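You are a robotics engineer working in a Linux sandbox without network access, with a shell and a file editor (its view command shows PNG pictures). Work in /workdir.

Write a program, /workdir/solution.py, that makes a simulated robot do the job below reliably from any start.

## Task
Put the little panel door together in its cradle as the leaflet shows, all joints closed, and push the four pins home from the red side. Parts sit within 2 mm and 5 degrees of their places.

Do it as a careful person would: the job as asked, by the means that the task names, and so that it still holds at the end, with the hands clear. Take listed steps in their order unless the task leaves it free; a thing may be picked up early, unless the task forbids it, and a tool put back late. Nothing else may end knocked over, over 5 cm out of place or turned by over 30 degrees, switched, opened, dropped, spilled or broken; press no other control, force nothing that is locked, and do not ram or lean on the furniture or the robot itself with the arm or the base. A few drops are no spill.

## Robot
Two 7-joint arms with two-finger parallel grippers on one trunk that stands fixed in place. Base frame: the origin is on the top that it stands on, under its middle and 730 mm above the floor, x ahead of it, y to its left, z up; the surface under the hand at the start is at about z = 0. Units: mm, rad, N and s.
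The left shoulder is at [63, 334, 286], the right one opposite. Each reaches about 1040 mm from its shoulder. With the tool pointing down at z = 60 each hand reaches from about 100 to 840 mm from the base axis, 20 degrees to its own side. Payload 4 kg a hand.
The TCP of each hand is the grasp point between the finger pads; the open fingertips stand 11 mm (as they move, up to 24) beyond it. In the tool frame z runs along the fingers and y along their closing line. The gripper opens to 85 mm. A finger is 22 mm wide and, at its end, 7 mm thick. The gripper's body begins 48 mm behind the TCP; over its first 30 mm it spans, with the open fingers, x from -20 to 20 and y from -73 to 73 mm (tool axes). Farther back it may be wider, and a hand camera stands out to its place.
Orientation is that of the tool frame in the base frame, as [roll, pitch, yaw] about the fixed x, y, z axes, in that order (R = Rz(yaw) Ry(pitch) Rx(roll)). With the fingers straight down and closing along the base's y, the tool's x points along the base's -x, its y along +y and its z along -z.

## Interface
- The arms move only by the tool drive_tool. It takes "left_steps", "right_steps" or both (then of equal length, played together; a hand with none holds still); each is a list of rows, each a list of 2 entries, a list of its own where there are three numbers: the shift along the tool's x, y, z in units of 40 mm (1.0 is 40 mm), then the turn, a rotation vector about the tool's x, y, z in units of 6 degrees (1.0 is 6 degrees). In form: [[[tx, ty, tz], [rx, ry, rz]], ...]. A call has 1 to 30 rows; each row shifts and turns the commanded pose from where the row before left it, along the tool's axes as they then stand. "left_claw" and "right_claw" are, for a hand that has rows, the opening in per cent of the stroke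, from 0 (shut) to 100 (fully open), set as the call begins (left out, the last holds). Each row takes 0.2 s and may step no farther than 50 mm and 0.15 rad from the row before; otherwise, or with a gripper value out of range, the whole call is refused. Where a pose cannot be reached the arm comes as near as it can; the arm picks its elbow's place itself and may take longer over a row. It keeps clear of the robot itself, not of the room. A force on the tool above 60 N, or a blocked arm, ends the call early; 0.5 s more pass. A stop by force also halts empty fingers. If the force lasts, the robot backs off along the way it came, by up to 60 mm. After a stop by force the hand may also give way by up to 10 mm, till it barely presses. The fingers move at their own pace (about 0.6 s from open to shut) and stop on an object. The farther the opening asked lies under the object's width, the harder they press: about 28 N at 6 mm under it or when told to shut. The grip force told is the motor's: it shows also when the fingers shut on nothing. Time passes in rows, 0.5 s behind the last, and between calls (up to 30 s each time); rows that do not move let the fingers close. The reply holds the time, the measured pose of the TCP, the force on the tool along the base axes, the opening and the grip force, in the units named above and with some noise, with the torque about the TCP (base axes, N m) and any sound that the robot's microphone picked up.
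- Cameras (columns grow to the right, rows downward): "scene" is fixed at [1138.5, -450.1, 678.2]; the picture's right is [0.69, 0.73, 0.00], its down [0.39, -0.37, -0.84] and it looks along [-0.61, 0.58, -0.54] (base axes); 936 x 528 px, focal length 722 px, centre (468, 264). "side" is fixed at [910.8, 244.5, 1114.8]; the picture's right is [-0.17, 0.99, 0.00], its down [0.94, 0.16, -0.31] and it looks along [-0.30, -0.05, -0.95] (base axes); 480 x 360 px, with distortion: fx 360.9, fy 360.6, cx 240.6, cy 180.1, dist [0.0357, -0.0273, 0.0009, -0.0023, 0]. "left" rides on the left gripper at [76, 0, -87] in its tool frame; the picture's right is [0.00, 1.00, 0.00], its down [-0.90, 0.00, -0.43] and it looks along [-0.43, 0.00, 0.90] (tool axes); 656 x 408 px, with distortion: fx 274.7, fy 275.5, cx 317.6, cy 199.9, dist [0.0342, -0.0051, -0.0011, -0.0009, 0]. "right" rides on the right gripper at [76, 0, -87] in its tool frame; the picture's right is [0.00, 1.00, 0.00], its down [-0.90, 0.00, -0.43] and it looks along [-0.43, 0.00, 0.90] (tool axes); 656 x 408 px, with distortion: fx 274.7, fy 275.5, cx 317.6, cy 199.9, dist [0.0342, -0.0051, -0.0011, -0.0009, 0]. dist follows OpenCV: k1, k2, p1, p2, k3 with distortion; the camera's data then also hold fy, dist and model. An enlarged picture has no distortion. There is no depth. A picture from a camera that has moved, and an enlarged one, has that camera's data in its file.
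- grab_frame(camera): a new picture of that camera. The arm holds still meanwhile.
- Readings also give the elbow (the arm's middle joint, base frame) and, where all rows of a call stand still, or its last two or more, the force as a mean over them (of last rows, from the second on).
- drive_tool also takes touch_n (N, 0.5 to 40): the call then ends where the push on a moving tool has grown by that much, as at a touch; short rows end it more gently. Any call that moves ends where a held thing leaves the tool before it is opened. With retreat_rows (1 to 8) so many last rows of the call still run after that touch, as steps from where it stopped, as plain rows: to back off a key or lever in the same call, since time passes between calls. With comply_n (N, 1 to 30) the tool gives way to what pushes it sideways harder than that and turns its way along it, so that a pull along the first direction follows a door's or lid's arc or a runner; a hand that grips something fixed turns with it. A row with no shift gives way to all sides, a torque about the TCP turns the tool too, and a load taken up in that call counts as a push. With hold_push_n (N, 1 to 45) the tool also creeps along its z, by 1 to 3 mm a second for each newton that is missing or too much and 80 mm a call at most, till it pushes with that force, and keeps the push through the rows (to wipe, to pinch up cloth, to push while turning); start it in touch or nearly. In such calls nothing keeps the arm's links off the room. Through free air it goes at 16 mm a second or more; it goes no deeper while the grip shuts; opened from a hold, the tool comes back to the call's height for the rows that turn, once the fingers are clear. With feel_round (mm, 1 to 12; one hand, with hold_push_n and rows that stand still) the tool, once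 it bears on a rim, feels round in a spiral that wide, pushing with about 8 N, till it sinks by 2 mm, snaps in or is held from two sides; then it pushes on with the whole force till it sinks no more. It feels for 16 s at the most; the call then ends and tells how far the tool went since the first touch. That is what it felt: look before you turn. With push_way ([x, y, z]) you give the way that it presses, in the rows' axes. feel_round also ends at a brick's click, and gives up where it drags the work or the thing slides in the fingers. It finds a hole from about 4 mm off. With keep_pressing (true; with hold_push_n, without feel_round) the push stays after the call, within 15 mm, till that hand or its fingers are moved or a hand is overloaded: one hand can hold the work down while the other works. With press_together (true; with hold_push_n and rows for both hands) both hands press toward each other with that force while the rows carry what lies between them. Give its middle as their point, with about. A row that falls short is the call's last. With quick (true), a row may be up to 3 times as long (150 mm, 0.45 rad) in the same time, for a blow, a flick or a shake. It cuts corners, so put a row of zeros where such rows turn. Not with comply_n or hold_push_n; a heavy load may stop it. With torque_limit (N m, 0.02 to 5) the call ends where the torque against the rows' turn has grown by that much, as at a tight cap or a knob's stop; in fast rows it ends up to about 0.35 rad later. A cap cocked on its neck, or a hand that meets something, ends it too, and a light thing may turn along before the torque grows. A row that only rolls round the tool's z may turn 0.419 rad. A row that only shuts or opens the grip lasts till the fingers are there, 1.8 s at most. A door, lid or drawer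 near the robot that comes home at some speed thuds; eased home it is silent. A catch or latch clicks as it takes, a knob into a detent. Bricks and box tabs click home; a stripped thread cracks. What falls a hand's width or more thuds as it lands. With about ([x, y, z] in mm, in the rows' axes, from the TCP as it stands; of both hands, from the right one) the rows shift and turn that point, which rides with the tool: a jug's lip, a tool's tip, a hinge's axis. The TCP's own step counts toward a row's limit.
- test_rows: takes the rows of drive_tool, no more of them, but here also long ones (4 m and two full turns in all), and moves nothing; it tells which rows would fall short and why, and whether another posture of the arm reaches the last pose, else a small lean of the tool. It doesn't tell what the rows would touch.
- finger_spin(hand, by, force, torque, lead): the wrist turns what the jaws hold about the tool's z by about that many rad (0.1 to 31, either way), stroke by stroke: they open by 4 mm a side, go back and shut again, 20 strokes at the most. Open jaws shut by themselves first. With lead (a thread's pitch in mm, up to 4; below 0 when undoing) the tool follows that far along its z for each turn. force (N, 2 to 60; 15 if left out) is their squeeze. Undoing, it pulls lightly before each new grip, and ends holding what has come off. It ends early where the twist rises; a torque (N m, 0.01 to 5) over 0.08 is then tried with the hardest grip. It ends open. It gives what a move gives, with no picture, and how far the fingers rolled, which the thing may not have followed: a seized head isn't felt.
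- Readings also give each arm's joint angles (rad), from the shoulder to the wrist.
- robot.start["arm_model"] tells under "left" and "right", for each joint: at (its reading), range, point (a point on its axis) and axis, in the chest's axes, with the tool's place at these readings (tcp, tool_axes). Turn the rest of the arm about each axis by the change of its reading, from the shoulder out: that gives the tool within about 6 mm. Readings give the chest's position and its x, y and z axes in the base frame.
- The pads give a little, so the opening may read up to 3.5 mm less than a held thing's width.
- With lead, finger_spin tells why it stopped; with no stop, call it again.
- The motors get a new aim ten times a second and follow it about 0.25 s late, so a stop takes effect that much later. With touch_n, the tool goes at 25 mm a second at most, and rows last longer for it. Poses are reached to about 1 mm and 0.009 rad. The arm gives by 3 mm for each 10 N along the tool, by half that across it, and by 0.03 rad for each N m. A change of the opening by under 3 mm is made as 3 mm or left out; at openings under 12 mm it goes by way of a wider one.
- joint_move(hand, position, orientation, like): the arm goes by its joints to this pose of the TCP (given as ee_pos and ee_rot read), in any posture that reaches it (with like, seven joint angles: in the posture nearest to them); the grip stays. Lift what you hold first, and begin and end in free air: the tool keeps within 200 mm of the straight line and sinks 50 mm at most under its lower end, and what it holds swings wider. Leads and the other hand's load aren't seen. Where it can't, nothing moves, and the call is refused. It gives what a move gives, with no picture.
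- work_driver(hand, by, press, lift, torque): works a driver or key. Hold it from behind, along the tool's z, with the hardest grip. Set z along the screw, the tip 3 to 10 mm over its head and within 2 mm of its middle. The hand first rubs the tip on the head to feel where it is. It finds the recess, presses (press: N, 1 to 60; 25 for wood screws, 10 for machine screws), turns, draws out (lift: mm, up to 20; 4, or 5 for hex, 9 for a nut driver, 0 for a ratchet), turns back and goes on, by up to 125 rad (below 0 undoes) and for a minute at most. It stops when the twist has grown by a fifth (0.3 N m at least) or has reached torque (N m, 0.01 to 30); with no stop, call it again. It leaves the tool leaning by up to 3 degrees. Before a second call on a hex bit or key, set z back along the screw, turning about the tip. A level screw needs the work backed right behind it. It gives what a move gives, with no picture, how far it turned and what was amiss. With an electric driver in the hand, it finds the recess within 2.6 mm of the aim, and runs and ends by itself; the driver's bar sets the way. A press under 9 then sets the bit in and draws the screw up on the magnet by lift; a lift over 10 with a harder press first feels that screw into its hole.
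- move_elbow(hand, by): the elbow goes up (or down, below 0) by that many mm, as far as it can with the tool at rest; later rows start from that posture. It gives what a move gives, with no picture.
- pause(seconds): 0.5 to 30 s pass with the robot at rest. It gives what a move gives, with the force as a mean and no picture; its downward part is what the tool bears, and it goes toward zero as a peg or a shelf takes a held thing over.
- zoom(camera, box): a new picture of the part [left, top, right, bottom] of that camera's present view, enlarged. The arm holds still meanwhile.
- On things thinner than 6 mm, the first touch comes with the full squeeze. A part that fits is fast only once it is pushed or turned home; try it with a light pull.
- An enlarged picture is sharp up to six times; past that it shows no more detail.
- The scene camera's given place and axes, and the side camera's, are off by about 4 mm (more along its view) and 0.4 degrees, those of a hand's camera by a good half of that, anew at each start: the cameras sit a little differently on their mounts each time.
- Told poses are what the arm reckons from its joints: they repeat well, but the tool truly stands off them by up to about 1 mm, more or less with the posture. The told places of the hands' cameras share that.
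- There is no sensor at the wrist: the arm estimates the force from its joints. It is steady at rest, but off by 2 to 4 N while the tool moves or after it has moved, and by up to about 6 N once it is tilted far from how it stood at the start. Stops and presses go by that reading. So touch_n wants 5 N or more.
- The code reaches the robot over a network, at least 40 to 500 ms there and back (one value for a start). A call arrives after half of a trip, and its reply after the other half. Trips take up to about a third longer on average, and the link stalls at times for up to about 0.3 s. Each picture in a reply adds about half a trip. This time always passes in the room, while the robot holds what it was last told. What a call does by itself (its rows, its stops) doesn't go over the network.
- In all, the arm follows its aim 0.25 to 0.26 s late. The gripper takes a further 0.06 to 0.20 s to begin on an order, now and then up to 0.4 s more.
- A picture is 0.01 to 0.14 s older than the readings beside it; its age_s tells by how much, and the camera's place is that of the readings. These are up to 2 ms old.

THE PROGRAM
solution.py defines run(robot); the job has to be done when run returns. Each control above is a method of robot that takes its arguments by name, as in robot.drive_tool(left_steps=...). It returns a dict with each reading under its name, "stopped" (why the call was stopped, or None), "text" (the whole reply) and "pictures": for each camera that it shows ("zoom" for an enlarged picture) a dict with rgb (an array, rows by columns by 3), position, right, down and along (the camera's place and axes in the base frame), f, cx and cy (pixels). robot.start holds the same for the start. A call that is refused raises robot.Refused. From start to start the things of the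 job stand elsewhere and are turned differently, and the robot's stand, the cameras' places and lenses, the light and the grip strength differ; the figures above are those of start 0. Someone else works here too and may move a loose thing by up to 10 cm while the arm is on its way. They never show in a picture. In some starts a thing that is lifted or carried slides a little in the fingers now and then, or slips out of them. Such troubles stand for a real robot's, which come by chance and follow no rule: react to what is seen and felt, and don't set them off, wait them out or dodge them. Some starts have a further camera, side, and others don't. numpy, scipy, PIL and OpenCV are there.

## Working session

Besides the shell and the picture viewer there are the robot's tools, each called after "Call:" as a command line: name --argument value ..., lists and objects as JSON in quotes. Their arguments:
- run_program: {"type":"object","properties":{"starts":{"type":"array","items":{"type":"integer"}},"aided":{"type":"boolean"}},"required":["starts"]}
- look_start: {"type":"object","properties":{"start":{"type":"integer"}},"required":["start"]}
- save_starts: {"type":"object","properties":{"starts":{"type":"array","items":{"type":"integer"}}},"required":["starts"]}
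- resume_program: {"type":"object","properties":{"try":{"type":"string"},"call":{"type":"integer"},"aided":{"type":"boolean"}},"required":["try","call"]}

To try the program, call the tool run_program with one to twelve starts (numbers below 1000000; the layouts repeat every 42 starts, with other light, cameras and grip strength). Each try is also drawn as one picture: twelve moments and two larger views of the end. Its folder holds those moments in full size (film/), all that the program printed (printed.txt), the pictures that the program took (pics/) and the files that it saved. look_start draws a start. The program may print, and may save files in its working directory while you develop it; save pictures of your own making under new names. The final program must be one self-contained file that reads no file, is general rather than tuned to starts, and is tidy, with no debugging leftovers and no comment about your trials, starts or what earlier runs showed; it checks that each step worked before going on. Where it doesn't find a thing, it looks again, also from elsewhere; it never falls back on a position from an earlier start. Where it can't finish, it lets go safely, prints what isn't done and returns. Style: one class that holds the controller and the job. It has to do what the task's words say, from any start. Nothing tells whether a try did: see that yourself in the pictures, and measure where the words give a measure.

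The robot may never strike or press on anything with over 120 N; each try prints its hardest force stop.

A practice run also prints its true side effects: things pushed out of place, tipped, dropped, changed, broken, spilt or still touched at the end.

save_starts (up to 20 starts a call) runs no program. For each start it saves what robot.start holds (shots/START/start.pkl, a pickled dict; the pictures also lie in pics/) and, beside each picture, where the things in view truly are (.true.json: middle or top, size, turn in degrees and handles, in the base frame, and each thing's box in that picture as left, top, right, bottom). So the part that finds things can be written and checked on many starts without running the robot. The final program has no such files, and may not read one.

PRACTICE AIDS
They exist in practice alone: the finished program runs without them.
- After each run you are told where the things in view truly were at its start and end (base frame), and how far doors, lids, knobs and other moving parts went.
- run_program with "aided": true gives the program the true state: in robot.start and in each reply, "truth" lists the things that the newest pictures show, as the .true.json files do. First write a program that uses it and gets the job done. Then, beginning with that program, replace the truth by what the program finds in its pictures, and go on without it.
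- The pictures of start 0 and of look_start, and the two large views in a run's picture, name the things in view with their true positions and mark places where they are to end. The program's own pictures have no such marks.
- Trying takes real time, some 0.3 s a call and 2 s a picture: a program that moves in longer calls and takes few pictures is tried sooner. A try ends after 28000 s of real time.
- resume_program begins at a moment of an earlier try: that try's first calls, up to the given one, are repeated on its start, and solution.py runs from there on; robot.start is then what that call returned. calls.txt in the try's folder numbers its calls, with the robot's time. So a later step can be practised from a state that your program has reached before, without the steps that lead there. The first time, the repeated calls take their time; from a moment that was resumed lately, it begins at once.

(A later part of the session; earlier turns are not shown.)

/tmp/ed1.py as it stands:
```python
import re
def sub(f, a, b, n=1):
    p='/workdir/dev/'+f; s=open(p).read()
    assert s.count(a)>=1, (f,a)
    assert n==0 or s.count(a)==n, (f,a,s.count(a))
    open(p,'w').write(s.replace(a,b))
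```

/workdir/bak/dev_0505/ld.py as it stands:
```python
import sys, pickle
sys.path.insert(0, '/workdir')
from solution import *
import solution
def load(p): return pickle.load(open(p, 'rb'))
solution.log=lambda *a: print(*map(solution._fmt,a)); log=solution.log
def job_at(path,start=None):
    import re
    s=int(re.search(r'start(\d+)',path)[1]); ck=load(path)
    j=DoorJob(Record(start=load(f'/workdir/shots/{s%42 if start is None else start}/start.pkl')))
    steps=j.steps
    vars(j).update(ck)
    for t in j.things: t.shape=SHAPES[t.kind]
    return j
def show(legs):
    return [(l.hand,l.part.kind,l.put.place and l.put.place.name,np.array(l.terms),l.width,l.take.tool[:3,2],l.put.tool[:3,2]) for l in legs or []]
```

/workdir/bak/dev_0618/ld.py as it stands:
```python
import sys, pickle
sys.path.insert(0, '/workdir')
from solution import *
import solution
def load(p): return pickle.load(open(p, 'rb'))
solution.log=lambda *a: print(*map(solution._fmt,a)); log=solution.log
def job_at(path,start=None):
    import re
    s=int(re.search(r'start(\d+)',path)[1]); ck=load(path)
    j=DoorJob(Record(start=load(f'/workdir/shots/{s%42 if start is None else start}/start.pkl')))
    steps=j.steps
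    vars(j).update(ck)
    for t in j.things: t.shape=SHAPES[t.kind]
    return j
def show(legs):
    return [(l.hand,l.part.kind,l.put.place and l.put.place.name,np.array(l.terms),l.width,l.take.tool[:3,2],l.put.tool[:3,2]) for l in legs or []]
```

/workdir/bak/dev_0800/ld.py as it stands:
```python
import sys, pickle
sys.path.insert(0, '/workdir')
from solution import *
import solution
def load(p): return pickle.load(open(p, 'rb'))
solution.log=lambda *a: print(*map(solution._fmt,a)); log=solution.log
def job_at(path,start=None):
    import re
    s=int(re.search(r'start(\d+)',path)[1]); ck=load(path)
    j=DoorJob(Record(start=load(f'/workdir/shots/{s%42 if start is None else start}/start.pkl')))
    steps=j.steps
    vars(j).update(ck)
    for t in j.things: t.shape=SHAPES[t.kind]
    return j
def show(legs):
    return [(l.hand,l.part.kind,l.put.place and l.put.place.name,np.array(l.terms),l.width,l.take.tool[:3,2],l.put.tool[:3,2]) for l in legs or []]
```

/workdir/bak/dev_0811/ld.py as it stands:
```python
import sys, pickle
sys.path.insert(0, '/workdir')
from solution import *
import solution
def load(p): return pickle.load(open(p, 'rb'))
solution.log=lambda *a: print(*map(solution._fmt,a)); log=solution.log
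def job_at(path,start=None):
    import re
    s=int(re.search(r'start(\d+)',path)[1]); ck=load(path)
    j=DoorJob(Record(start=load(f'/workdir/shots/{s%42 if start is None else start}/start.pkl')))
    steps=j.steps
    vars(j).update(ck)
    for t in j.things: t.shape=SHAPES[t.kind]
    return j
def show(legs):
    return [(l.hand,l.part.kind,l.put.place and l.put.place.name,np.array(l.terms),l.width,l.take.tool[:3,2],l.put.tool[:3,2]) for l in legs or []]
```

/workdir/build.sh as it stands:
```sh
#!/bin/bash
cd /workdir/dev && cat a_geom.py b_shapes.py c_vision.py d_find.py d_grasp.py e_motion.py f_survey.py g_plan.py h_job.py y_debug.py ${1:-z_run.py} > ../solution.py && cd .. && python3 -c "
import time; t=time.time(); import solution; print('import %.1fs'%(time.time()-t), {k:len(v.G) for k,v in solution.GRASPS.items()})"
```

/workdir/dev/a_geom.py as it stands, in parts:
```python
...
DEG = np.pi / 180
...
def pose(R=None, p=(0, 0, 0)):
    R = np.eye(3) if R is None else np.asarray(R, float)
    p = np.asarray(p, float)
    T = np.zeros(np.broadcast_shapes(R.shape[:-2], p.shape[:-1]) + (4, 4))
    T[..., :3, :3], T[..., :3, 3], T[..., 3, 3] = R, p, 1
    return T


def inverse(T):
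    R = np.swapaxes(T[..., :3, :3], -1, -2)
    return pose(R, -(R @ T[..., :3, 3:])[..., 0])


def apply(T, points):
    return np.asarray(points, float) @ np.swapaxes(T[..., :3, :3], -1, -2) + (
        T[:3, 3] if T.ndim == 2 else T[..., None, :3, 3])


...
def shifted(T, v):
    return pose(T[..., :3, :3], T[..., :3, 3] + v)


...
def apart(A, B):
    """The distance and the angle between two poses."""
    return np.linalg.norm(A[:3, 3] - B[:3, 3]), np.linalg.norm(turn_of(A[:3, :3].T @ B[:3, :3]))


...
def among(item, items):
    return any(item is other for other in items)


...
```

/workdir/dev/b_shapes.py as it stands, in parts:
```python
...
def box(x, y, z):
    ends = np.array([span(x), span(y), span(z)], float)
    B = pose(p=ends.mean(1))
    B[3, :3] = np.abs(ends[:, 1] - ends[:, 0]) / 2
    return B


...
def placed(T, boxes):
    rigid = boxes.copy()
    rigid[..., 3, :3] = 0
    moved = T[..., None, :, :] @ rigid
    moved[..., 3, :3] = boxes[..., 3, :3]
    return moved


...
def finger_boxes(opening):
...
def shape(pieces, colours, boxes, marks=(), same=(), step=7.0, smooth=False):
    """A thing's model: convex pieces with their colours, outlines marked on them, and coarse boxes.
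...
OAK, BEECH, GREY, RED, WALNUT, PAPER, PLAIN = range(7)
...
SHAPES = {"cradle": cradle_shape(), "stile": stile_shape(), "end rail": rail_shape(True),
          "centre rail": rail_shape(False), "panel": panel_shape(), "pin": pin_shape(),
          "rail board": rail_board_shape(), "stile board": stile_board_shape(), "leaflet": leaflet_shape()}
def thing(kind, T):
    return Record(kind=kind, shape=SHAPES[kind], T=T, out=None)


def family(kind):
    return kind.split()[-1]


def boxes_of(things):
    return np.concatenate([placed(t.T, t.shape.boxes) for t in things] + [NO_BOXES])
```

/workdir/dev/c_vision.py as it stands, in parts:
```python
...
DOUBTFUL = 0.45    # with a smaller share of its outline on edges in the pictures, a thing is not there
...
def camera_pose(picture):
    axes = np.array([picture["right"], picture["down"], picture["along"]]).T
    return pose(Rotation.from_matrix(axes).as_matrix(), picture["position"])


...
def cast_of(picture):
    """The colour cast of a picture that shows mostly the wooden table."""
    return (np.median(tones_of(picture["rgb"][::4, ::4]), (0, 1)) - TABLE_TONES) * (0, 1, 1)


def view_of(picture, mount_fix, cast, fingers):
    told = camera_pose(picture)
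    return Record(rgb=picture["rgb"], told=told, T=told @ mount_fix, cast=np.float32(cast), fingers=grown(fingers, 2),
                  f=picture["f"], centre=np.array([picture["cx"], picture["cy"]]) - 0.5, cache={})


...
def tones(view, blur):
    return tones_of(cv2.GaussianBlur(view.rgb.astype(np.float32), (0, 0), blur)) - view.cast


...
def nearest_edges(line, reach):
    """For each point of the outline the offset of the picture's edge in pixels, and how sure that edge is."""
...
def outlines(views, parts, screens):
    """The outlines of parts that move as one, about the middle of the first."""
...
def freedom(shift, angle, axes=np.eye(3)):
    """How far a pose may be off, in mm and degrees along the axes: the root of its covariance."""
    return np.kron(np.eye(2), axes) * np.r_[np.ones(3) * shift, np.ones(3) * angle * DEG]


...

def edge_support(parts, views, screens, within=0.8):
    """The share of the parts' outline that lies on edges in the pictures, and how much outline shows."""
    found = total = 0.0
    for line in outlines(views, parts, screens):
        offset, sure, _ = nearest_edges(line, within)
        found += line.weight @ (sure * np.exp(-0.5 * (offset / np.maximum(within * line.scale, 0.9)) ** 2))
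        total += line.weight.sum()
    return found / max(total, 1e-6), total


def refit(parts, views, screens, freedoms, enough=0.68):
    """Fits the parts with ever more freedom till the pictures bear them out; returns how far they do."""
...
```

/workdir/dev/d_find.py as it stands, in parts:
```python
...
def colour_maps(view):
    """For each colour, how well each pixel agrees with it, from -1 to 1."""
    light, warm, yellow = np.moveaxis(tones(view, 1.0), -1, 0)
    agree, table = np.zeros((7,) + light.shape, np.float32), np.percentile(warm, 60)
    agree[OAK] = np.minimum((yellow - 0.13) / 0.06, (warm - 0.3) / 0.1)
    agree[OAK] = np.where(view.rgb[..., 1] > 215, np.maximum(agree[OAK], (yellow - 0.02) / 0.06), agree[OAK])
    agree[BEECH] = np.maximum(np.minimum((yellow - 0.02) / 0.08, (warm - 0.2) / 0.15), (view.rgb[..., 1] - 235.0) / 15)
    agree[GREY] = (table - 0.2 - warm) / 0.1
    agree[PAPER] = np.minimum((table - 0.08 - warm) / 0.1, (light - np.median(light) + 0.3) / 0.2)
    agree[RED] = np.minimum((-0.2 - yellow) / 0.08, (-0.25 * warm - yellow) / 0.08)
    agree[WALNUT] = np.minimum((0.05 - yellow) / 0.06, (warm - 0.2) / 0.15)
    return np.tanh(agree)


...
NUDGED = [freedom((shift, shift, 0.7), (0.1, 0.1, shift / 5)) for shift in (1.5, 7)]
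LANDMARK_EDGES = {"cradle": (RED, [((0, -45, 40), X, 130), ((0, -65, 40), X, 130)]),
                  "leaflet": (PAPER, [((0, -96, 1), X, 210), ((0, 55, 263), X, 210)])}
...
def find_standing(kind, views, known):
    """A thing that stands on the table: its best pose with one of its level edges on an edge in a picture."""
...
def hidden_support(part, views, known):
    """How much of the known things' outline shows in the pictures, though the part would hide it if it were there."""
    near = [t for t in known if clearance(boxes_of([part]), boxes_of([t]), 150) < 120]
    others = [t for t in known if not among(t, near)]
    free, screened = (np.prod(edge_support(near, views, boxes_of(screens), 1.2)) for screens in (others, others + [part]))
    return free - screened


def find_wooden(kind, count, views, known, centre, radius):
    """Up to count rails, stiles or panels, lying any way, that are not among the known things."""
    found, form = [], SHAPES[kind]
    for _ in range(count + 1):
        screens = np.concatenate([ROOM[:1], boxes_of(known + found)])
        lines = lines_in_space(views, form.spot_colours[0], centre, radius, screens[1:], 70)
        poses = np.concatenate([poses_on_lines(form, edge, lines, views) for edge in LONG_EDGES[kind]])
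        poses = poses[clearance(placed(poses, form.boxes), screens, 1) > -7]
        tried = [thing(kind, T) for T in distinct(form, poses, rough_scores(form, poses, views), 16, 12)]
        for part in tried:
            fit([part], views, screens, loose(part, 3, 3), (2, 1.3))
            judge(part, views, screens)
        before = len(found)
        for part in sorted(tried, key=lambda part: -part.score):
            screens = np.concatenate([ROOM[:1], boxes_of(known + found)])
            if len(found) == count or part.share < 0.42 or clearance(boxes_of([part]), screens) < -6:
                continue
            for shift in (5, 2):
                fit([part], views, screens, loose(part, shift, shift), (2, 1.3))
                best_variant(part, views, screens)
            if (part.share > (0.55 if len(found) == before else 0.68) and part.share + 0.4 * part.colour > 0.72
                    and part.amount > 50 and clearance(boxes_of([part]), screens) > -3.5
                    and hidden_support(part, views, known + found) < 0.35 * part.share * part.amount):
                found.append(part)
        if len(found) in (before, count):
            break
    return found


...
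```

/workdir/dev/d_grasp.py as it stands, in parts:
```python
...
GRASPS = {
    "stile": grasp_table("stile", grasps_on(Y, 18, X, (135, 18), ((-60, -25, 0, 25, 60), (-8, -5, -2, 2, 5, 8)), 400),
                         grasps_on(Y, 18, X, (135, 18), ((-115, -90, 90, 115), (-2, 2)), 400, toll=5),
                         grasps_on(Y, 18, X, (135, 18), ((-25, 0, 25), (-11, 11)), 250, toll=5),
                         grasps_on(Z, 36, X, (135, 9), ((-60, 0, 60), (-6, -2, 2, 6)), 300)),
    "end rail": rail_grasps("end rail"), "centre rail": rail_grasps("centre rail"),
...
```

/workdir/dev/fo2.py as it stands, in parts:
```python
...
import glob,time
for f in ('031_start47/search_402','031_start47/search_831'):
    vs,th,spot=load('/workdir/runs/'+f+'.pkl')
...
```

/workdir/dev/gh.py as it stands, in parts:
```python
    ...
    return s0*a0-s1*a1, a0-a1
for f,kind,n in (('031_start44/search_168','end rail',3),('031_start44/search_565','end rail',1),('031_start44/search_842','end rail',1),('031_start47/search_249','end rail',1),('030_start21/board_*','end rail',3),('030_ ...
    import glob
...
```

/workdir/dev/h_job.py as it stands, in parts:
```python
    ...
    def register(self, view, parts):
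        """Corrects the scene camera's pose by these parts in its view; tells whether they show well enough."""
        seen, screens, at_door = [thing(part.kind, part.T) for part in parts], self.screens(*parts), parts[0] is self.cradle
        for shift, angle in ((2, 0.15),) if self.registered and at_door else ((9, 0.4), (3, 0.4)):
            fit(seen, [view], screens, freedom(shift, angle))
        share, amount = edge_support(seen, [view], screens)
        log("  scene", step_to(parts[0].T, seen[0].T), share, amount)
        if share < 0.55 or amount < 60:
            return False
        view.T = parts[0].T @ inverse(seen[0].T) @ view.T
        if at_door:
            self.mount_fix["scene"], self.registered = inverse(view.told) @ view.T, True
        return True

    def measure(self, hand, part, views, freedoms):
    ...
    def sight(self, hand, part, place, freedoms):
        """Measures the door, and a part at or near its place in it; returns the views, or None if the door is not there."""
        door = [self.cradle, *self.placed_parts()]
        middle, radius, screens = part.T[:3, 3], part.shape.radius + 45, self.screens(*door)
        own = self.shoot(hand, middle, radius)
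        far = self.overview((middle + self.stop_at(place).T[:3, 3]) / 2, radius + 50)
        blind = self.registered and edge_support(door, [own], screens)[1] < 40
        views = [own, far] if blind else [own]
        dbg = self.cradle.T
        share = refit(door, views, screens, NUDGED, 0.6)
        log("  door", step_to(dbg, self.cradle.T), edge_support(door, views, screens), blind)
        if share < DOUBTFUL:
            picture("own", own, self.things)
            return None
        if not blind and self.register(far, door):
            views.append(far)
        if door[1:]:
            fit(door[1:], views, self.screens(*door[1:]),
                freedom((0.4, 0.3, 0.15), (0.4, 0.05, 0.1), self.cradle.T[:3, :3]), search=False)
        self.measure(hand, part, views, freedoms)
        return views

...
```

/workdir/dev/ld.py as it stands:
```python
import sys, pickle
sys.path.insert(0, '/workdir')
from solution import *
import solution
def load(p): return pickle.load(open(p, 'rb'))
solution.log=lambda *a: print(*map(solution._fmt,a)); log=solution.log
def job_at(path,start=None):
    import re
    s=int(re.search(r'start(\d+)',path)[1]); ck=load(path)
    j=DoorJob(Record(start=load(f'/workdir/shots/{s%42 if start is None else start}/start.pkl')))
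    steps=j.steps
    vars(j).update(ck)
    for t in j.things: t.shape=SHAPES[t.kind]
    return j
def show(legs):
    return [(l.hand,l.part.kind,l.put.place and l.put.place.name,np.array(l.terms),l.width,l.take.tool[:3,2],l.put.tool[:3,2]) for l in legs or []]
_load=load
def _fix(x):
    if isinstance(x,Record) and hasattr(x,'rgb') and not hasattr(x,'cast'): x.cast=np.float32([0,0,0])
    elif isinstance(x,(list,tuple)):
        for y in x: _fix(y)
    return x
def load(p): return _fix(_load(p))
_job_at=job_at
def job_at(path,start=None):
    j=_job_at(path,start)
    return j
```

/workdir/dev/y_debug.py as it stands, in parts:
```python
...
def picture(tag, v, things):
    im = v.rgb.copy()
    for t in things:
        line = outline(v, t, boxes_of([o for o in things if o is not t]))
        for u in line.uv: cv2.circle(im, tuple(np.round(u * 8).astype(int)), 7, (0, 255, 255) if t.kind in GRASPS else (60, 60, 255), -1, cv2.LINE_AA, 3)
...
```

View /tmp/m.png

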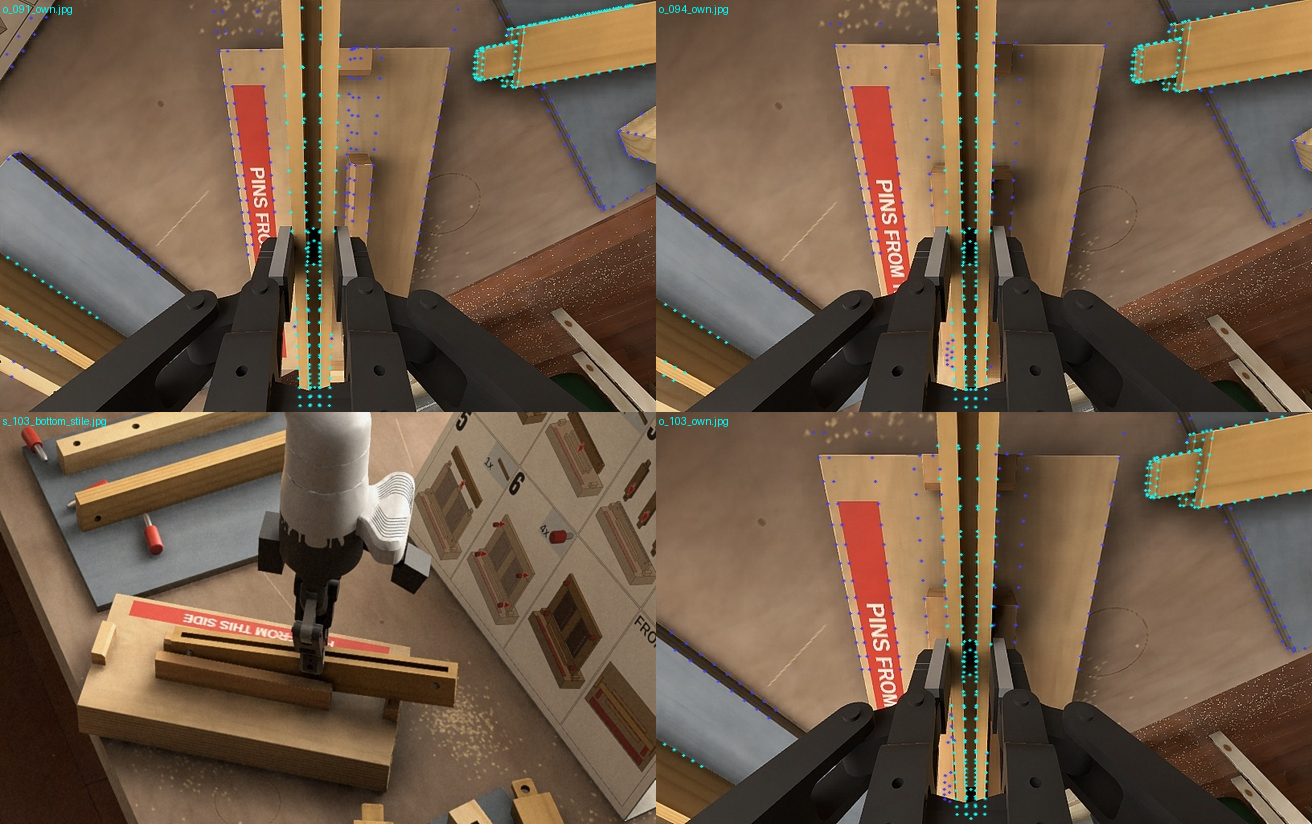

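View /tmp/m2.png

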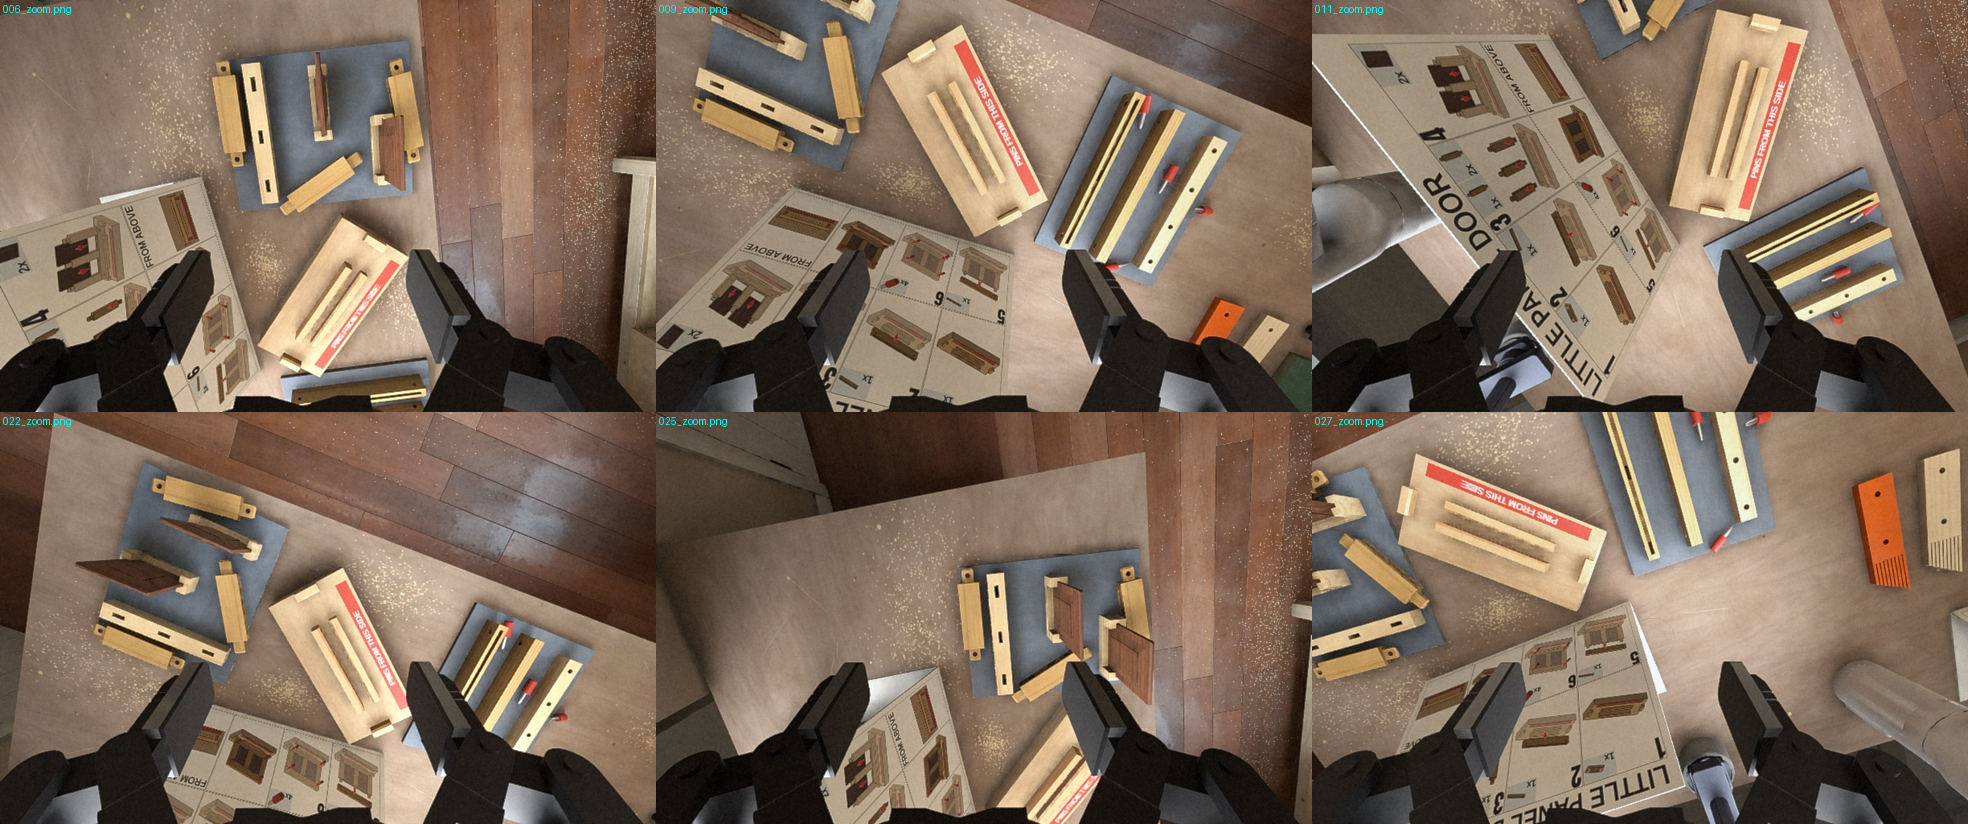

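```bash
cd /workdir/dev && cat > lw.py <<'EOF'
from ld import *
import glob,re
solution.log=lambda *a:None
def support_along(parts,views,screens,way,within=0.8):
    found=total=0.0
    for line in outlines(views,parts,screens):
        offset,sure,_=nearest_edges(line,within)
        w=line.weight*np.minimum((line.shift@way/line.scale/0.4)**2,1)
        found+=w@(sure*np.exp(-0.5*(offset/np.maximum(within*line.scale,0.9))**2)); total+=w.sum()
    return found/max(total,1e-6),total
rng=np.random.default_rng(0)
R=[]
fs=[f for f in sorted(glob.glob('/workdir/runs/03[12]_*/sight_*.pkl')) if '_start50' not in f and '031_start47' not in f and '031_start44' not in f]
for f in rng.choice(fs,int(sys.argv[1]),replace=False):
    vs,kind,T,th,tool,fr=load(f); things=[thing(*t) for t in th]; cr=[t for t in things if t.kind=='cradle'][0]
    if np.abs(apply(inverse(cr.T),T[:3,3])[:2]).max()>160 or abs(apply(inverse(cr.T),T[:3,3])[1])>80: continue
    door=[cr]+[t for t in things if t.kind in GRASPS and (np.abs(apply(inverse(cr.T),t.T[:3,3])[:2])<(140,20)).all()]
    scr=boxes_of([t for t in things if not among(t,door)]+[thing(kind,T)])
    v=vs[:1] if edge_support(door,vs[:1],scr)[1]>=40 else vs
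    row=[len(door),*edge_support(door,v,scr),*support_along(door,v,scr,cr.T[:3,0])]
    d=rng.uniform(20,100)*rng.choice((-1,1))
    moved=[thing(t.kind,shifted(t.T,d*cr.T[:3,0])) for t in door]
    s=refit(moved,v,scr,NUDGED,0.6)
    off=apart(moved[0].T,cr.T)[0]
    row+=[d,off,s,*support_along(moved,v,scr,cr.T[:3,0])]
    R.append(row)
R=np.array(R); np.save('/tmp/lw.npy',R)
for n in np.unique(R[:,0]):
    r=R[R[:,0]==n]; w=r[(r[:,7]>0.45)&(r[:,6]>5)]
    print(int(n),len(r),'true: share',np.percentile(r[:,1],[0,50]),'x share',np.percentile(r[:,3],[0,5,50]),'x amount',np.percentile(r[:,4],[0,5,50]),'| fooled',len(w),np.round(w[:,8],2)[:12],np.round(w[:,9])[:12])
EOF
timeout 570 python3 lw.py 260
```

```text
1 20 true: share [0.68 0.77] x share [0.41 0.49 0.66] x amount [ 6.3   9.37 18.34] | fooled 17 [0.01 0.13 0.05 0.12 0.13 0.04 0.16 0.18 0.81 0.04 0.09 0.01] [ 1. 53. 52. 31. 25.  5. 49.  4.  0.  3. 17.  4.]
2 26 true: share [0.68 0.82] x share [0.66 0.71 0.81] x amount [ 1.58  3.67 60.72] | fooled 25 [0.11 0.15 0.09 0.2  0.18 0.22 0.11 0.14 0.15 0.11 0.05 0.08] [101.  92.  58. 102.  73.   4.  98.  64.  96. 100.  44.  87.]
3 21 true: share [0.67 0.78] x share [0.73 0.73 0.81] x amount [ 43.93  57.93 106.89] | fooled 8 [0.43 0.22 0.2  0.07 0.2  0.16 0.31 0.17] [ 37.  97.  10. 101.  16.  74.  90. 163.]
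4 25 true: share [0.68 0.83] x share [0.65 0.69 0.86] x amount [ 20.92 111.38 185.2 ] | fooled 6 [0.23 0.07 0.17 0.41 0.14 0.26] [309.  18. 181. 218. 111. 156.]
5 23 true: share [0.69 0.79] x share [0.59 0.66 0.77] x amount [25.32 25.8  57.19] | fooled 16 [0.16 0.33 0.2  0.12 0.1  0.17 0.19 0.17 0.18 0.18 0.22 0.16] [ 57.  25. 120.  52. 133.  42.  55.  43.  46.  57.  42.  29.]
6 24 true: share [0.64 0.77] x share [0.65 0.67 0.76] x amount [31.51 32.4  47.46] | fooled 17 [0.16 0.17 0.17 0.37 0.22 0.21 0.2  0.31 0.25 0.18 0.18 0.17] [30. 52. 59. 25. 58. 37. 34. 65. 34. 50. 33. 43.]
7 28 true: share [0.63 0.84] x share [0.   0.   0.16] x amount [0.   0.   1.21] | fooled 28 [0.11 0.15 0.06 0.05 0.17 0.09 0.14 0.08 0.02 0.06 0.2  0.18] [14. 15.  8. 14. 20. 11. 10. 15.  1. 29.  3. 12.]
8 25 true: share [0.62 0.79] x share [0.52 0.59 0.79] x amount [ 25.25  25.61 100.18] | fooled 14 [0.24 0.3  0.22 0.17 0.11 0.86 0.22 0.28 0.1  0.24 0.28 0.33] [302.  73.  44.  74.  23.   7.  50. 120. 100.  94. 121.  90.]
9 9 true: share [0.63 0.75] x share [0.66 0.68 0.77] x amount [ 17.8   18.42 109.24] | fooled 5 [0.19 0.04 0.17 0.18 0.26] [185.  35.  22.  90. 231.]
10 15 true: share [0.69 0.76] x share [0.66 0.66 0.77] x amount [22.88 32.29 94.51] | fooled 7 [0.1  0.35 0.18 0.13 0.21 0.22 0.36] [ 54. 342.  91.  58. 199.  20. 105.]
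11 39 true: share [0.64 0.78] x share [0.66 0.67 0.78] x amount [ 35.33  40.82 196.  ] | fooled 20 [0.27 0.12 0.38 0.22 0.23 0.12 0.22 0.21 0.28 0.18 0.3  0.27] [ 32. 170. 132. 150. 180.  49.  68. 242. 260. 124. 187. 171.]
```

```bash
cd /workdir/dev && cat ../runs/03[012]_*/log.txt | grep "  scene" | grep -v nan | awk '{s=$(NF-1); n++; if (s<0.55) b++} END {print n, b}'; for d in ../runs/032_*; do echo -n "$(basename $d) "; grep "  scene" $d/log.txt | awk '{s=$(NF-1); n++; if (s<0.55) b++; if (m==""||s<m) m=s} END {print n, b, m}'; done; cat > lw2.py <<'EOF'
from ld import *
import glob,re
solution.log=lambda *a:None
def support_along(parts,views,screens,way,within=0.8):
    found=total=0.0
    for line in outlines(views,parts,screens):
        offset,sure,_=nearest_edges(line,within)
        w=line.weight*np.minimum((line.shift@way/line.scale/0.4)**2,1)
        found+=w@(sure*np.exp(-0.5*(offset/np.maximum(within*line.scale,0.9))**2)); total+=w.sum()
    return found/max(total,1e-6),total
rng=np.random.default_rng(0)
R={}
fs=[f for f in sorted(glob.glob('/workdir/runs/03[12]_*/sight_*.pkl')+glob.glob('/workdir/runs/03[12]_*/hover_*.pkl')) if '_start50' not in f and '031_start47' not in f and '031_start44' not in f]
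for f in rng.choice(fs,int(sys.argv[1]),replace=False):
    if 'sight' in f:
        vs,kind,T,th,tool,fr=load(f); scr=boxes_of([thing(*t) for t in th])
    else:
        vs,kind,T,scr=load(f); a=min(1/DEG/SHAPES[kind].radius,3); fr=[freedom((s,s,0.7),(a,a,s*a)) for s in (2,5)]
    if kind=='pin' and rng.random()<0.6: continue
    p=thing(kind,T); s=refit([p],vs,scr,fr,0.8)
    way=p.T[:3,0 if kind=='stile' else 2]
    row=[s,*support_along([p],vs,scr,way)]
    d=rng.uniform(15,60)*rng.choice((-1,1)); m=thing(kind,shifted(p.T,d*way))
    s2=refit([m],vs,scr,fr,0.8)
    row+=[apart(m.T,p.T)[0],s2,*support_along([m],vs,scr,way)]
    R.setdefault((f.split('/')[-1][:5],family(kind)),[]).append(row)
    if s>0.5 and (row[1]*row[2]+3*s)/(row[2]+3)<0.45: print(f[14:],kind,np.array(row))
for k,r in sorted(R.items()):
    r=np.array(r); t=r[r[:,0]>0.5]; w=t[(t[:,4]>0.5)&(t[:,3]>5)]
    sm=lambda s,x,a:(x*a+3*s)/(a+3)
    print(k,len(t),'share',np.percentile(t[:,0],[0,5,50]),'x',np.percentile(sm(*t[:,:3].T),[0,5,50]),'amount',np.percentile(t[:,2],[0,5,50]),'| fooled',len(w),np.percentile(sm(*w[:,4:].T),[0,50,90,100]) if len(w) else '')
EOF
timeout 550 python3 lw2.py 800
```

```text
1701 121
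032_start42 46  0.60
032_start43 48  0.68
032_start44 57  0.65
032_start47 50  0.69
032_start49 49  0.75
032_start50 127 119 0.34
032_start51 46  0.63
032_start52   
032_start53 51  0.74
032_start54 47  0.73
032_start55 52  0.72
032_start56 51  0.77
032_start47/hover_078.pkl stile [ 0.91  0.21  8.1  55.28  0.9   0.05  9.04]
032_start43/hover_365.pkl stile [ 0.83  0.01  2.97 22.79  0.82  0.69  2.85]
('hover', 'panel') 48 share [0.56 0.6  0.72] x [0.56 0.57 0.69] amount [3.65 3.8  4.39] | fooled 38 [0.28 0.43 0.56 0.61]
('hover', 'pin') 46 share [0.71 0.75 0.82] x [0.66 0.76 0.82] amount [28.89 34.7  44.08] | fooled 2 [0.39 0.52 0.62 0.65]
('hover', 'rail') 84 share [0.72 0.77 0.88] x [0.59 0.64 0.8 ] amount [ 8.29 24.79 58.48] | fooled 8 [0.09 0.28 0.44 0.51]
('hover', 'stile') 43 share [0.79 0.83 0.92] x [0.4  0.67 0.86] amount [2.18 2.43 3.  ] | fooled 43 [0.18 0.39 0.52 0.77]
('sight', 'panel') 74 share [0.55 0.63 0.72] x [0.5  0.53 0.66] amount [18.76 30.92 73.65] | fooled 43 [0.2  0.4  0.51 0.56]
('sight', 'pin') 85 share [0.7  0.74 0.84] x [0.56 0.74 0.82] amount [ 2.67 23.07 36.74] | fooled 10 [0.48 0.57 0.69 0.73]
('sight', 'rail') 121 share [0.6  0.72 0.81] x [0.58 0.66 0.76] amount [26.25 40.97 72.76] | fooled 31 [0.16 0.3  0.43 0.48]
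('sight', 'stile') 101 share [0.71 0.77 0.84] x [0.64 0.74 0.85] amount [ 7.95 13.58 24.58] | fooled 94 [0.09 0.22 0.33 0.44]
```

```bash
cd /workdir && cat > /tmp/e5.py <<'EOF'
exec(open('/tmp/ed1.py').read())
sub('c_vision.py','''def edge_support(parts, views, screens, within=0.8):
    """The share of the parts' outline that lies on edges in the pictures, and how much outline shows."""
    found = total = 0.0
    for line in outlines(views, parts, screens):
        offset, sure, _ = nearest_edges(line, within)
        found += line.weight @ (sure * np.exp(-0.5 * (offset / np.maximum(within * line.scale, 0.9)) ** 2))
        total += line.weight.sum()
    return found / max(total, 1e-6), total
''','''def edge_support(parts, views, screens, within=0.8, grace=0.1):
    """The share of the parts' outline that lies on edges in the pictures, and how much outline shows.

    Long edges would also fit a part that has moved along them, so the share is at most grace above that of the others.
    """
    found, total = np.zeros((2, 2))
    for line in outlines(views, parts, screens):
        offset, sure, _ = nearest_edges(line, within)
        lengthwise = parts[0].T[:3, np.ptp(parts[0].shape.corners, axis=0).argmax()]
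        weights = np.array([line.weight, line.weight * np.minimum((2.5 * line.shift @ lengthwise / line.scale) ** 2, 1)])
        found += weights @ (sure * np.exp(-0.5 * (offset / np.maximum(within * line.scale, 0.9)) ** 2))
        total += weights.sum(1)
    share = found[0] / max(total[0], 1e-6)
    return min(share, (found[1] + 3 * share) / (total[1] + 3) + grace), total[0]
''')
sub('d_find.py','boxes_of(screens), 1.2)) for screens','boxes_of(screens), 1.2, 1)) for screens')
sub('d_find.py','part.share < 0.42 or clearance','part.share < 0.35 or clearance')
sub('h_job.py','''        if share < 0.55 or amount < 60:
            return False
        view.T = parts[0].T @ inverse(seen[0].T) @ view.T
        if at_door:
            self.mount_fix["scene"], self.registered = inverse(view.told) @ view.T, True
        return True
''','''        shown = share > 0.55 and amount > 60
        if shown or at_door:
            view.T = parts[0].T @ inverse(seen[0].T) @ view.T
        if shown and at_door:
            self.mount_fix["scene"], self.registered = inverse(view.told) @ view.T, True
        return shown
''')
sub('h_job.py','''        if share < DOUBTFUL:
            picture("own", own, self.things)
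            return None
        if not blind and self.register(far, door):
            views.append(far)
''','''        if share > DOUBTFUL and not blind and self.register(far, door):
            views.append(far)
        elif min(share, edge_support(door, [own, far], screens)[0]) < DOUBTFUL:
            picture("own", own, self.things), picture("far", far, self.things)
            return None
''')
EOF
python3 /tmp/e5.py && ./build.sh && cd dev && cat > lf.py <<'EOF'
from ld import *
import glob,json,re,time
solution.log=lambda *a:None
def pic(f):
    p=json.load(open(f+'.json')); p['rgb']=np.ascontiguousarray(cv2.imread(f+'.png')[...,::-1]); return p
def first_views(d,idx=(0,1,2),cam='left'):
    fs=sorted(glob.glob(d+'/pics/*_zoom.json'))
    ps=[pic(fs[i][:-5]) for i in idx]
    cast=np.median([cast_of(p) for p in ps+[pic(d+'/pics/000_'+cam)]],0)
    M=pose(np.array([[0,1,0],[-.902,0,-.431],[-.431,0,.902]]).T,(76,0,-87))
    return [view_of(p,pose(),cast,placed(camera_pose(p)@inverse(M),finger_boxes(85))) for p in ps]
if __name__=='__main__':
  for d in sorted(glob.glob('/workdir/runs/03[012]_*'))[int(sys.argv[1])::2]:
    vs=first_views(d)
    cks=sorted(glob.glob(d+'/ck_*.pkl'),key=lambda f:int(f.split('_')[-1][:-4]))
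    ref=[t for t in load(cks[0])['things'] if t.kind=='leaflet'][0].T if cks else None
    cr=find_standing('cradle',vs,[])
    out=[]
    for col in (PAPER,PLAIN):
        LANDMARK_EDGES['leaflet']=(col,LANDMARK_EDGES['leaflet'][1])
        t0=time.time(); f=find_standing('leaflet',vs,[cr])
        out.append('%.2f %4.0f col %5.2f score %5.2f off %4.0f %.1fs'%(f.share,f.amount,f.colour,f.score,apart(f.T,ref)[0] if cks else -1,time.time()-t0))
    print(d[-11:],'cradle %.2f %.1f'%(cr.share,cr.score),' | '.join(out),flush=True)
EOF
(python3 lf.py 0 > /tmp/a0 & python3 lf.py 1 > /tmp/a1; wait); cat /tmp/a0 /tmp/a1
```

```text
import 2.1s {'stile': 752, 'end rail': 1092, 'centre rail': 546, 'panel': 104, 'pin': 712}
030_start10 cradle 0.79 15.4 0.51  568 col  0.58 score  6.88 off    2 2.0s | 0.51  568 col  0.58 score  6.88 off    2 2.4s
030_start16 cradle 0.84 17.2 0.73  561 col  0.19 score  9.08 off    2 2.0s | 0.73  561 col  0.19 score  9.08 off    2 2.3s
030_start18 cradle 0.76 14.6 0.58  613 col  0.08 score  5.08 off    6 1.9s | 0.58  613 col  0.08 score  5.08 off    6 2.4s
030_start20 cradle 0.66 11.8 0.57  551 col  0.39 score  6.82 off    6 1.4s | 0.57  551 col  0.39 score  6.82 off    6 2.3s
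030_start23 cradle 0.84 16.1 0.69  664 col -0.08 score  6.85 off    2 1.9s | 0.69  664 col -0.08 score  6.85 off    2 2.6s
/031_start0 cradle 0.77 14.2 0.62  631 col  0.49 score  9.28 off    5 2.3s | 0.62  631 col  0.49 score  9.28 off    5 2.7s
031_start20 cradle 0.74 14.0 0.59  632 col  0.35 score  7.39 off    4 1.7s | 0.59  632 col  0.35 score  7.39 off    4 1.4s
031_start26 cradle 0.74 12.3 0.53  540 col  0.55 score  6.78 off    3 2.1s | 0.53  540 col  0.55 score  6.78 off    3 2.4s
031_start44 cradle 0.75 9.8 0.52  684 col  0.43 score  6.49 off    2 1.9s | 0.52  684 col  0.43 score  6.49 off    2 2.5s
031_start46 cradle 0.60 9.5 0.53  596 col  0.39 score  5.96 off    5 2.0s | 0.53  596 col  0.39 score  5.96 off    5 2.7s
031_start48 cradle 0.79 15.5 0.59  584 col  0.48 score  8.07 off    2 1.5s | 0.59  584 col  0.48 score  8.07 off    2 1.9s
032_start42 cradle 0.74 13.7 0.57  597 col  0.18 score  5.52 off    1 1.9s | 0.57  597 col  0.18 score  5.52 off    1 2.6s
032_start44 cradle 0.74 9.6 0.51  683 col  0.43 score  6.36 off    1 1.7s | 0.51  683 col  0.43 score  6.36 off    1 2.1s
032_start49 cradle 0.80 14.3 0.63  608 col  0.13 score  6.76 off    4 2.0s | 0.63  608 col  0.13 score  6.76 off    4 2.0s
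032_start51 cradle 0.82 15.7 0.67  602 col -0.12 score  5.73 off    2 0.9s | 0.67  602 col -0.12 score  5.73 off    2 1.9s
032_start53 cradle 0.83 16.7 0.73  629 col  0.24 score 10.12 off    2 1.6s | 0.73  629 col  0.24 score 10.12 off    2 2.5s
032_start55 cradle 0.80 15.8 0.73  550 col  0.24 score  9.38 off    3 1.3s | 0.73  550 col  0.24 score  9.38 off    3 2.3s
030_start11 cradle 0.82 15.6 0.65  624 col  0.25 score  8.02 off    5 1.9s | 0.65  624 col  0.25 score  8.02 off    5 2.6s
030_start17 cradle 0.75 12.9 0.53  610 col  0.37 score  6.03 off    3 1.6s | 0.53  610 col  0.37 score  6.03 off    3 1.7s
030_start19 cradle 0.75 15.1 0.66  632 col  0.31 score  8.94 off    2 2.3s | 0.66  632 col  0.31 score  8.94 off    2 2.4s
030_start21 cradle 0.74 15.0 0.63  596 col  0.48 score  9.16 off    2 2.0s | 0.63  596 col  0.48 score  9.16 off    2 2.0s
030_start24 cradle 0.70 12.0 0.53  581 col  0.36 score  5.74 off    7 1.5s | 0.53  581 col  0.36 score  5.74 off    7 2.2s
/031_start1 cradle 0.83 14.9 0.72  602 col  0.23 score  9.45 off    2 1.7s | 0.72  602 col  0.23 score  9.45 off    2 2.2s
031_start25 cradle 0.74 12.5 0.56  579 col  0.17 score  5.03 off    2 1.5s | 0.56  579 col  0.17 score  5.03 off    2 1.9s
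031_start27 cradle 0.82 16.1 0.71  679 col  0.22 score  9.85 off    2 2.3s | 0.71  679 col  0.22 score  9.85 off    2 2.9s
031_start45 cradle 0.75 14.1 0.69  636 col  0.17 score  8.73 off    2 2.1s | 0.69  636 col  0.17 score  8.73 off    2 2.7s
031_start47 cradle 0.72 12.9 0.63  479 col  0.28 score  6.77 off    4 1.8s | 0.63  479 col  0.28 score  6.77 off    4 2.5s
/031_start9 cradle 0.80 15.1 0.64  577 col  0.24 score  7.57 off    5 1.8s | 0.64  577 col  0.24 score  7.57 off    5 1.2s
032_start43 cradle 0.74 13.7 0.51  554 col  0.22 score  4.15 off    2 2.1s | 0.51  554 col  0.22 score  4.15 off    2 2.2s
032_start47 cradle 0.74 13.3 0.63  482 col  0.29 score  6.93 off    4 1.1s | 0.63  482 col  0.29 score  6.93 off    4 2.6s
032_start50 cradle 0.79 12.5 0.72  806 col -0.21 score  7.31 off    5 1.2s | 0.72  806 col -0.21 score  7.31 off    5 1.5s
032_start52 cradle 0.72 13.1 0.61  680 col -0.32 score  2.86 off   -1 0.8s | 0.61  680 col -0.32 score  2.86 off   -1 1.9s
032_start54 cradle 0.84 11.5 0.77  759 col  0.15 score 11.56 off    2 1.9s | 0.77  759 col  0.15 score 11.56 off    2 2.5s
032_start56 cradle 0.79 15.0 0.71  700 col  0.32 score 10.58 off    4 0.9s | 0.71  700 col  0.32 score 10.58 off    4 1.2s
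```

```bash
cd /workdir && cat > /tmp/e6.py <<'EOF'
exec(open('/tmp/ed1.py').read())
sub('d_find.py','''    agree[PAPER] = np.minimum((table - 0.08 - warm) / 0.1, (light - np.median(light) + 0.3) / 0.2)
''','''    agree[PAPER] = 0.45    # it takes the colour of whatever light falls on it
''')
sub('d_find.py','''    light, warm, yellow = np.moveaxis(tones(view, 1.0), -1, 0)
    agree, table = np.zeros((7,) + light.shape, np.float32), np.percentile(warm, 60)
''','''    _, warm, yellow = np.moveaxis(tones(view, 1.0), -1, 0)
    agree, table = np.zeros((7,) + warm.shape, np.float32), np.percentile(warm, 60)
''')
sub('d_find.py','''    light, warm, yellow = np.moveaxis(tones(view, 1.0), -1, 0)
    red =''','''    _, warm, yellow = np.moveaxis(tones(view, 1.0), -1, 0)
    red =''')
EOF
python3 /tmp/e6.py && ./build.sh && cd dev && cat > lf2.py <<'EOF'
from lf import *
for d in sorted(glob.glob('/workdir/runs/03[012]_*'))[int(sys.argv[1])::2]:
    vs=first_views(d)
    cks=sorted(glob.glob(d+'/ck_*.pkl'),key=lambda f:int(f.split('_')[-1][:-4]))
    ref={t.kind:t.T for t in load(cks[0])['things']} if cks else None
    if not ref: ref={k:find_standing(k,vs,[]).T for k in ('cradle','leaflet','rail board')}
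    cr=thing('cradle',ref['cradle'])
    out=[]
    f=find_standing('leaflet',vs,[cr])
    out.append('%.2f %4.0f score %5.2f off %4.0f'%(f.share,f.amount,f.score,apart(f.T,ref['leaflet'])[0]))
    g=find_standing('leaflet',vs,[Record(T=pose(p=ref['leaflet'][:3,3]),shape=Record(boxes=np.array([box(3,3,(0,5))])))]+[cr])
    out.append('false %.2f %4.0f score %5.2f off %4.0f'%(g.share,g.amount,g.score,apart(g.T,ref['leaflet'])[0]) if np.isfinite(g.score) else 'none')
    b=find_standing('rail board',vs,[cr,f]); out.append('board %.2f %4.0f score %5.2f off %4.0f'%(b.share,b.amount,b.score,apart(b.T,ref['rail board'])[0]))
    print(d[-11:],' | '.join(out),flush=True)
EOF
(python3 lf2.py 0 > /tmp/a0 & python3 lf2.py 1 > /tmp/a1; wait); cat /tmp/a0 /tmp/a1; grep -h "stile board right" ../runs/03[012]*/log.txt | awk '{print $5, $6}' | sort | head -8
```

```text
import 2.1s {'stile': 752, 'end rail': 1092, 'centre rail': 546, 'panel': 104, 'pin': 712}
030_start10 0.51  568 score  5.72 off    2 | false 0.51  568 score  5.72 off    2 | board 0.66  609 score  8.86 off    4
030_start16 0.73  561 score 10.68 off    2 | false 0.73  561 score 10.68 off    2 | board 0.78  581 score 12.15 off    1
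030_start18 0.58  613 score  7.59 off    6 | false 0.58  613 score  7.59 off    6 | board 0.69  472 score 10.87 off    4
030_start20 0.55  557 score  6.47 off    4 | false 0.55  557 score  6.47 off    4 | board 0.57  557 score  8.54 off    3
030_start23 0.69  664 score 10.75 off    2 | false 0.69  664 score 10.75 off    2 | board 0.75  498 score 10.29 off    2
/031_start0 0.62  631 score  8.77 off    5 | false 0.62  631 score  8.77 off    5 | board 0.76  371 score  9.33 off    3
031_start20 0.59  632 score  7.91 off    4 | false 0.59  632 score  7.91 off    4 | board 0.68  491 score 10.76 off    3
031_start26 0.54  537 score  6.08 off    2 | false 0.54  537 score  6.08 off    2 | board 0.68  618 score  9.60 off    3
031_start44 0.52  684 score  6.36 off    2 | false 0.52  684 score  6.36 off    2 | board 0.69  656 score 10.56 off    4
031_start46 0.53  596 score  6.15 off    5 | false 0.53  596 score  6.15 off    5 | board 0.60  608 score  7.46 off    4
031_start48 0.59  586 score  7.52 off    2 | false 0.59  586 score  7.52 off    2 | board 0.72  578 score  8.65 off    2
032_start42 0.57  597 score  7.27 off    1 | false 0.57  597 score  7.27 off    1 | board 0.63  569 score  8.35 off    3
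032_start44 0.51  683 score  6.26 off    1 | false 0.51  683 score  6.26 off    1 | board 0.69  657 score 10.41 off    4
032_start49 0.63  608 score  8.86 off    4 | false 0.63  608 score  8.86 off    4 | board 0.68  613 score 11.09 off    4
032_start51 0.67  604 score  9.75 off    2 | false 0.67  604 score  9.75 off    2 | board 0.69  655 score  9.69 off    2
032_start53 0.73  629 score 11.43 off    3 | false 0.73  629 score 11.43 off    3 | board 0.76  535 score 12.85 off    1
032_start55 0.73  550 score 10.65 off    3 | false 0.73  550 score 10.65 off    3 | board 0.71  615 score 10.11 off    3
030_start11 0.64  629 score  9.20 off    5 | false 0.64  629 score  9.20 off    5 | board 0.69  535 score 10.67 off    5
030_start17 0.53  617 score  6.27 off    4 | false 0.53  617 score  6.27 off    4 | board 0.68  609 score  8.97 off    2
030_start19 0.67  626 score  9.84 off    3 | false 0.67  626 score  9.84 off    3 | board 0.75  523 score 10.87 off    4
030_start21 0.63  594 score  8.76 off    3 | false 0.63  594 score  8.76 off    3 | board 0.68  615 score  9.53 off    3
030_start24 0.53  581 score  6.16 off    7 | false 0.53  581 score  6.16 off    7 | board 0.53  622 score  5.27 off    5
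/031_start1 0.71  602 score 10.63 off    2 | false 0.71  602 score 10.63 off    2 | board 0.72  644 score 11.97 off    2
031_start25 0.56  579 score  6.85 off    2 | false 0.56  579 score  6.85 off    2 | board 0.60  599 score  6.57 off    3
031_start27 0.71  679 score 11.43 off    2 | false 0.71  679 score 11.43 off    2 | board 0.75  418 score  9.34 off    3
031_start45 0.69  636 score 10.59 off    2 | false 0.69  636 score 10.59 off    2 | board 0.66  531 score  9.81 off    4
031_start47 0.63  479 score  7.69 off    4 | false 0.63  479 score  7.69 off    4 | board 0.72  548 score 12.49 off    4
/031_start9 0.64  576 score  8.80 off    5 | false 0.64  576 score  8.80 off    5 | board 0.61  663 score  7.63 off    3
032_start43 0.51  554 score  5.58 off    2 | false 0.51  554 score  5.58 off    2 | board 0.66  644 score 10.08 off    1
032_start47 0.63  482 score  7.74 off    4 | false 0.63  482 score  7.74 off    4 | board 0.72  547 score 12.61 off    3
032_start50 0.72  806 score 12.67 off    5 | false 0.72  806 score 12.67 off    5 | board 0.68  591 score  8.89 off    3
032_start52 0.61  680 score  8.64 off    0 | false 0.61  680 score  8.64 off    0 | board 0.65  505 score  7.54 off    0
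032_start54 0.77  759 score 13.78 off    2 | false 0.77  759 score 13.78 off    2 | board 0.73  659 score  9.96 off    3
032_start56 0.71  700 score 11.41 off    4 | false 0.71  700 score 11.41 off    4 | board 0.71  320 score  9.93 off    3
0.53 5.99
0.63 5.49
0.63 6.45
0.65 5.84
0.66 7.42
0.67 6.48
0.68 6.11
0.71 6.93
```

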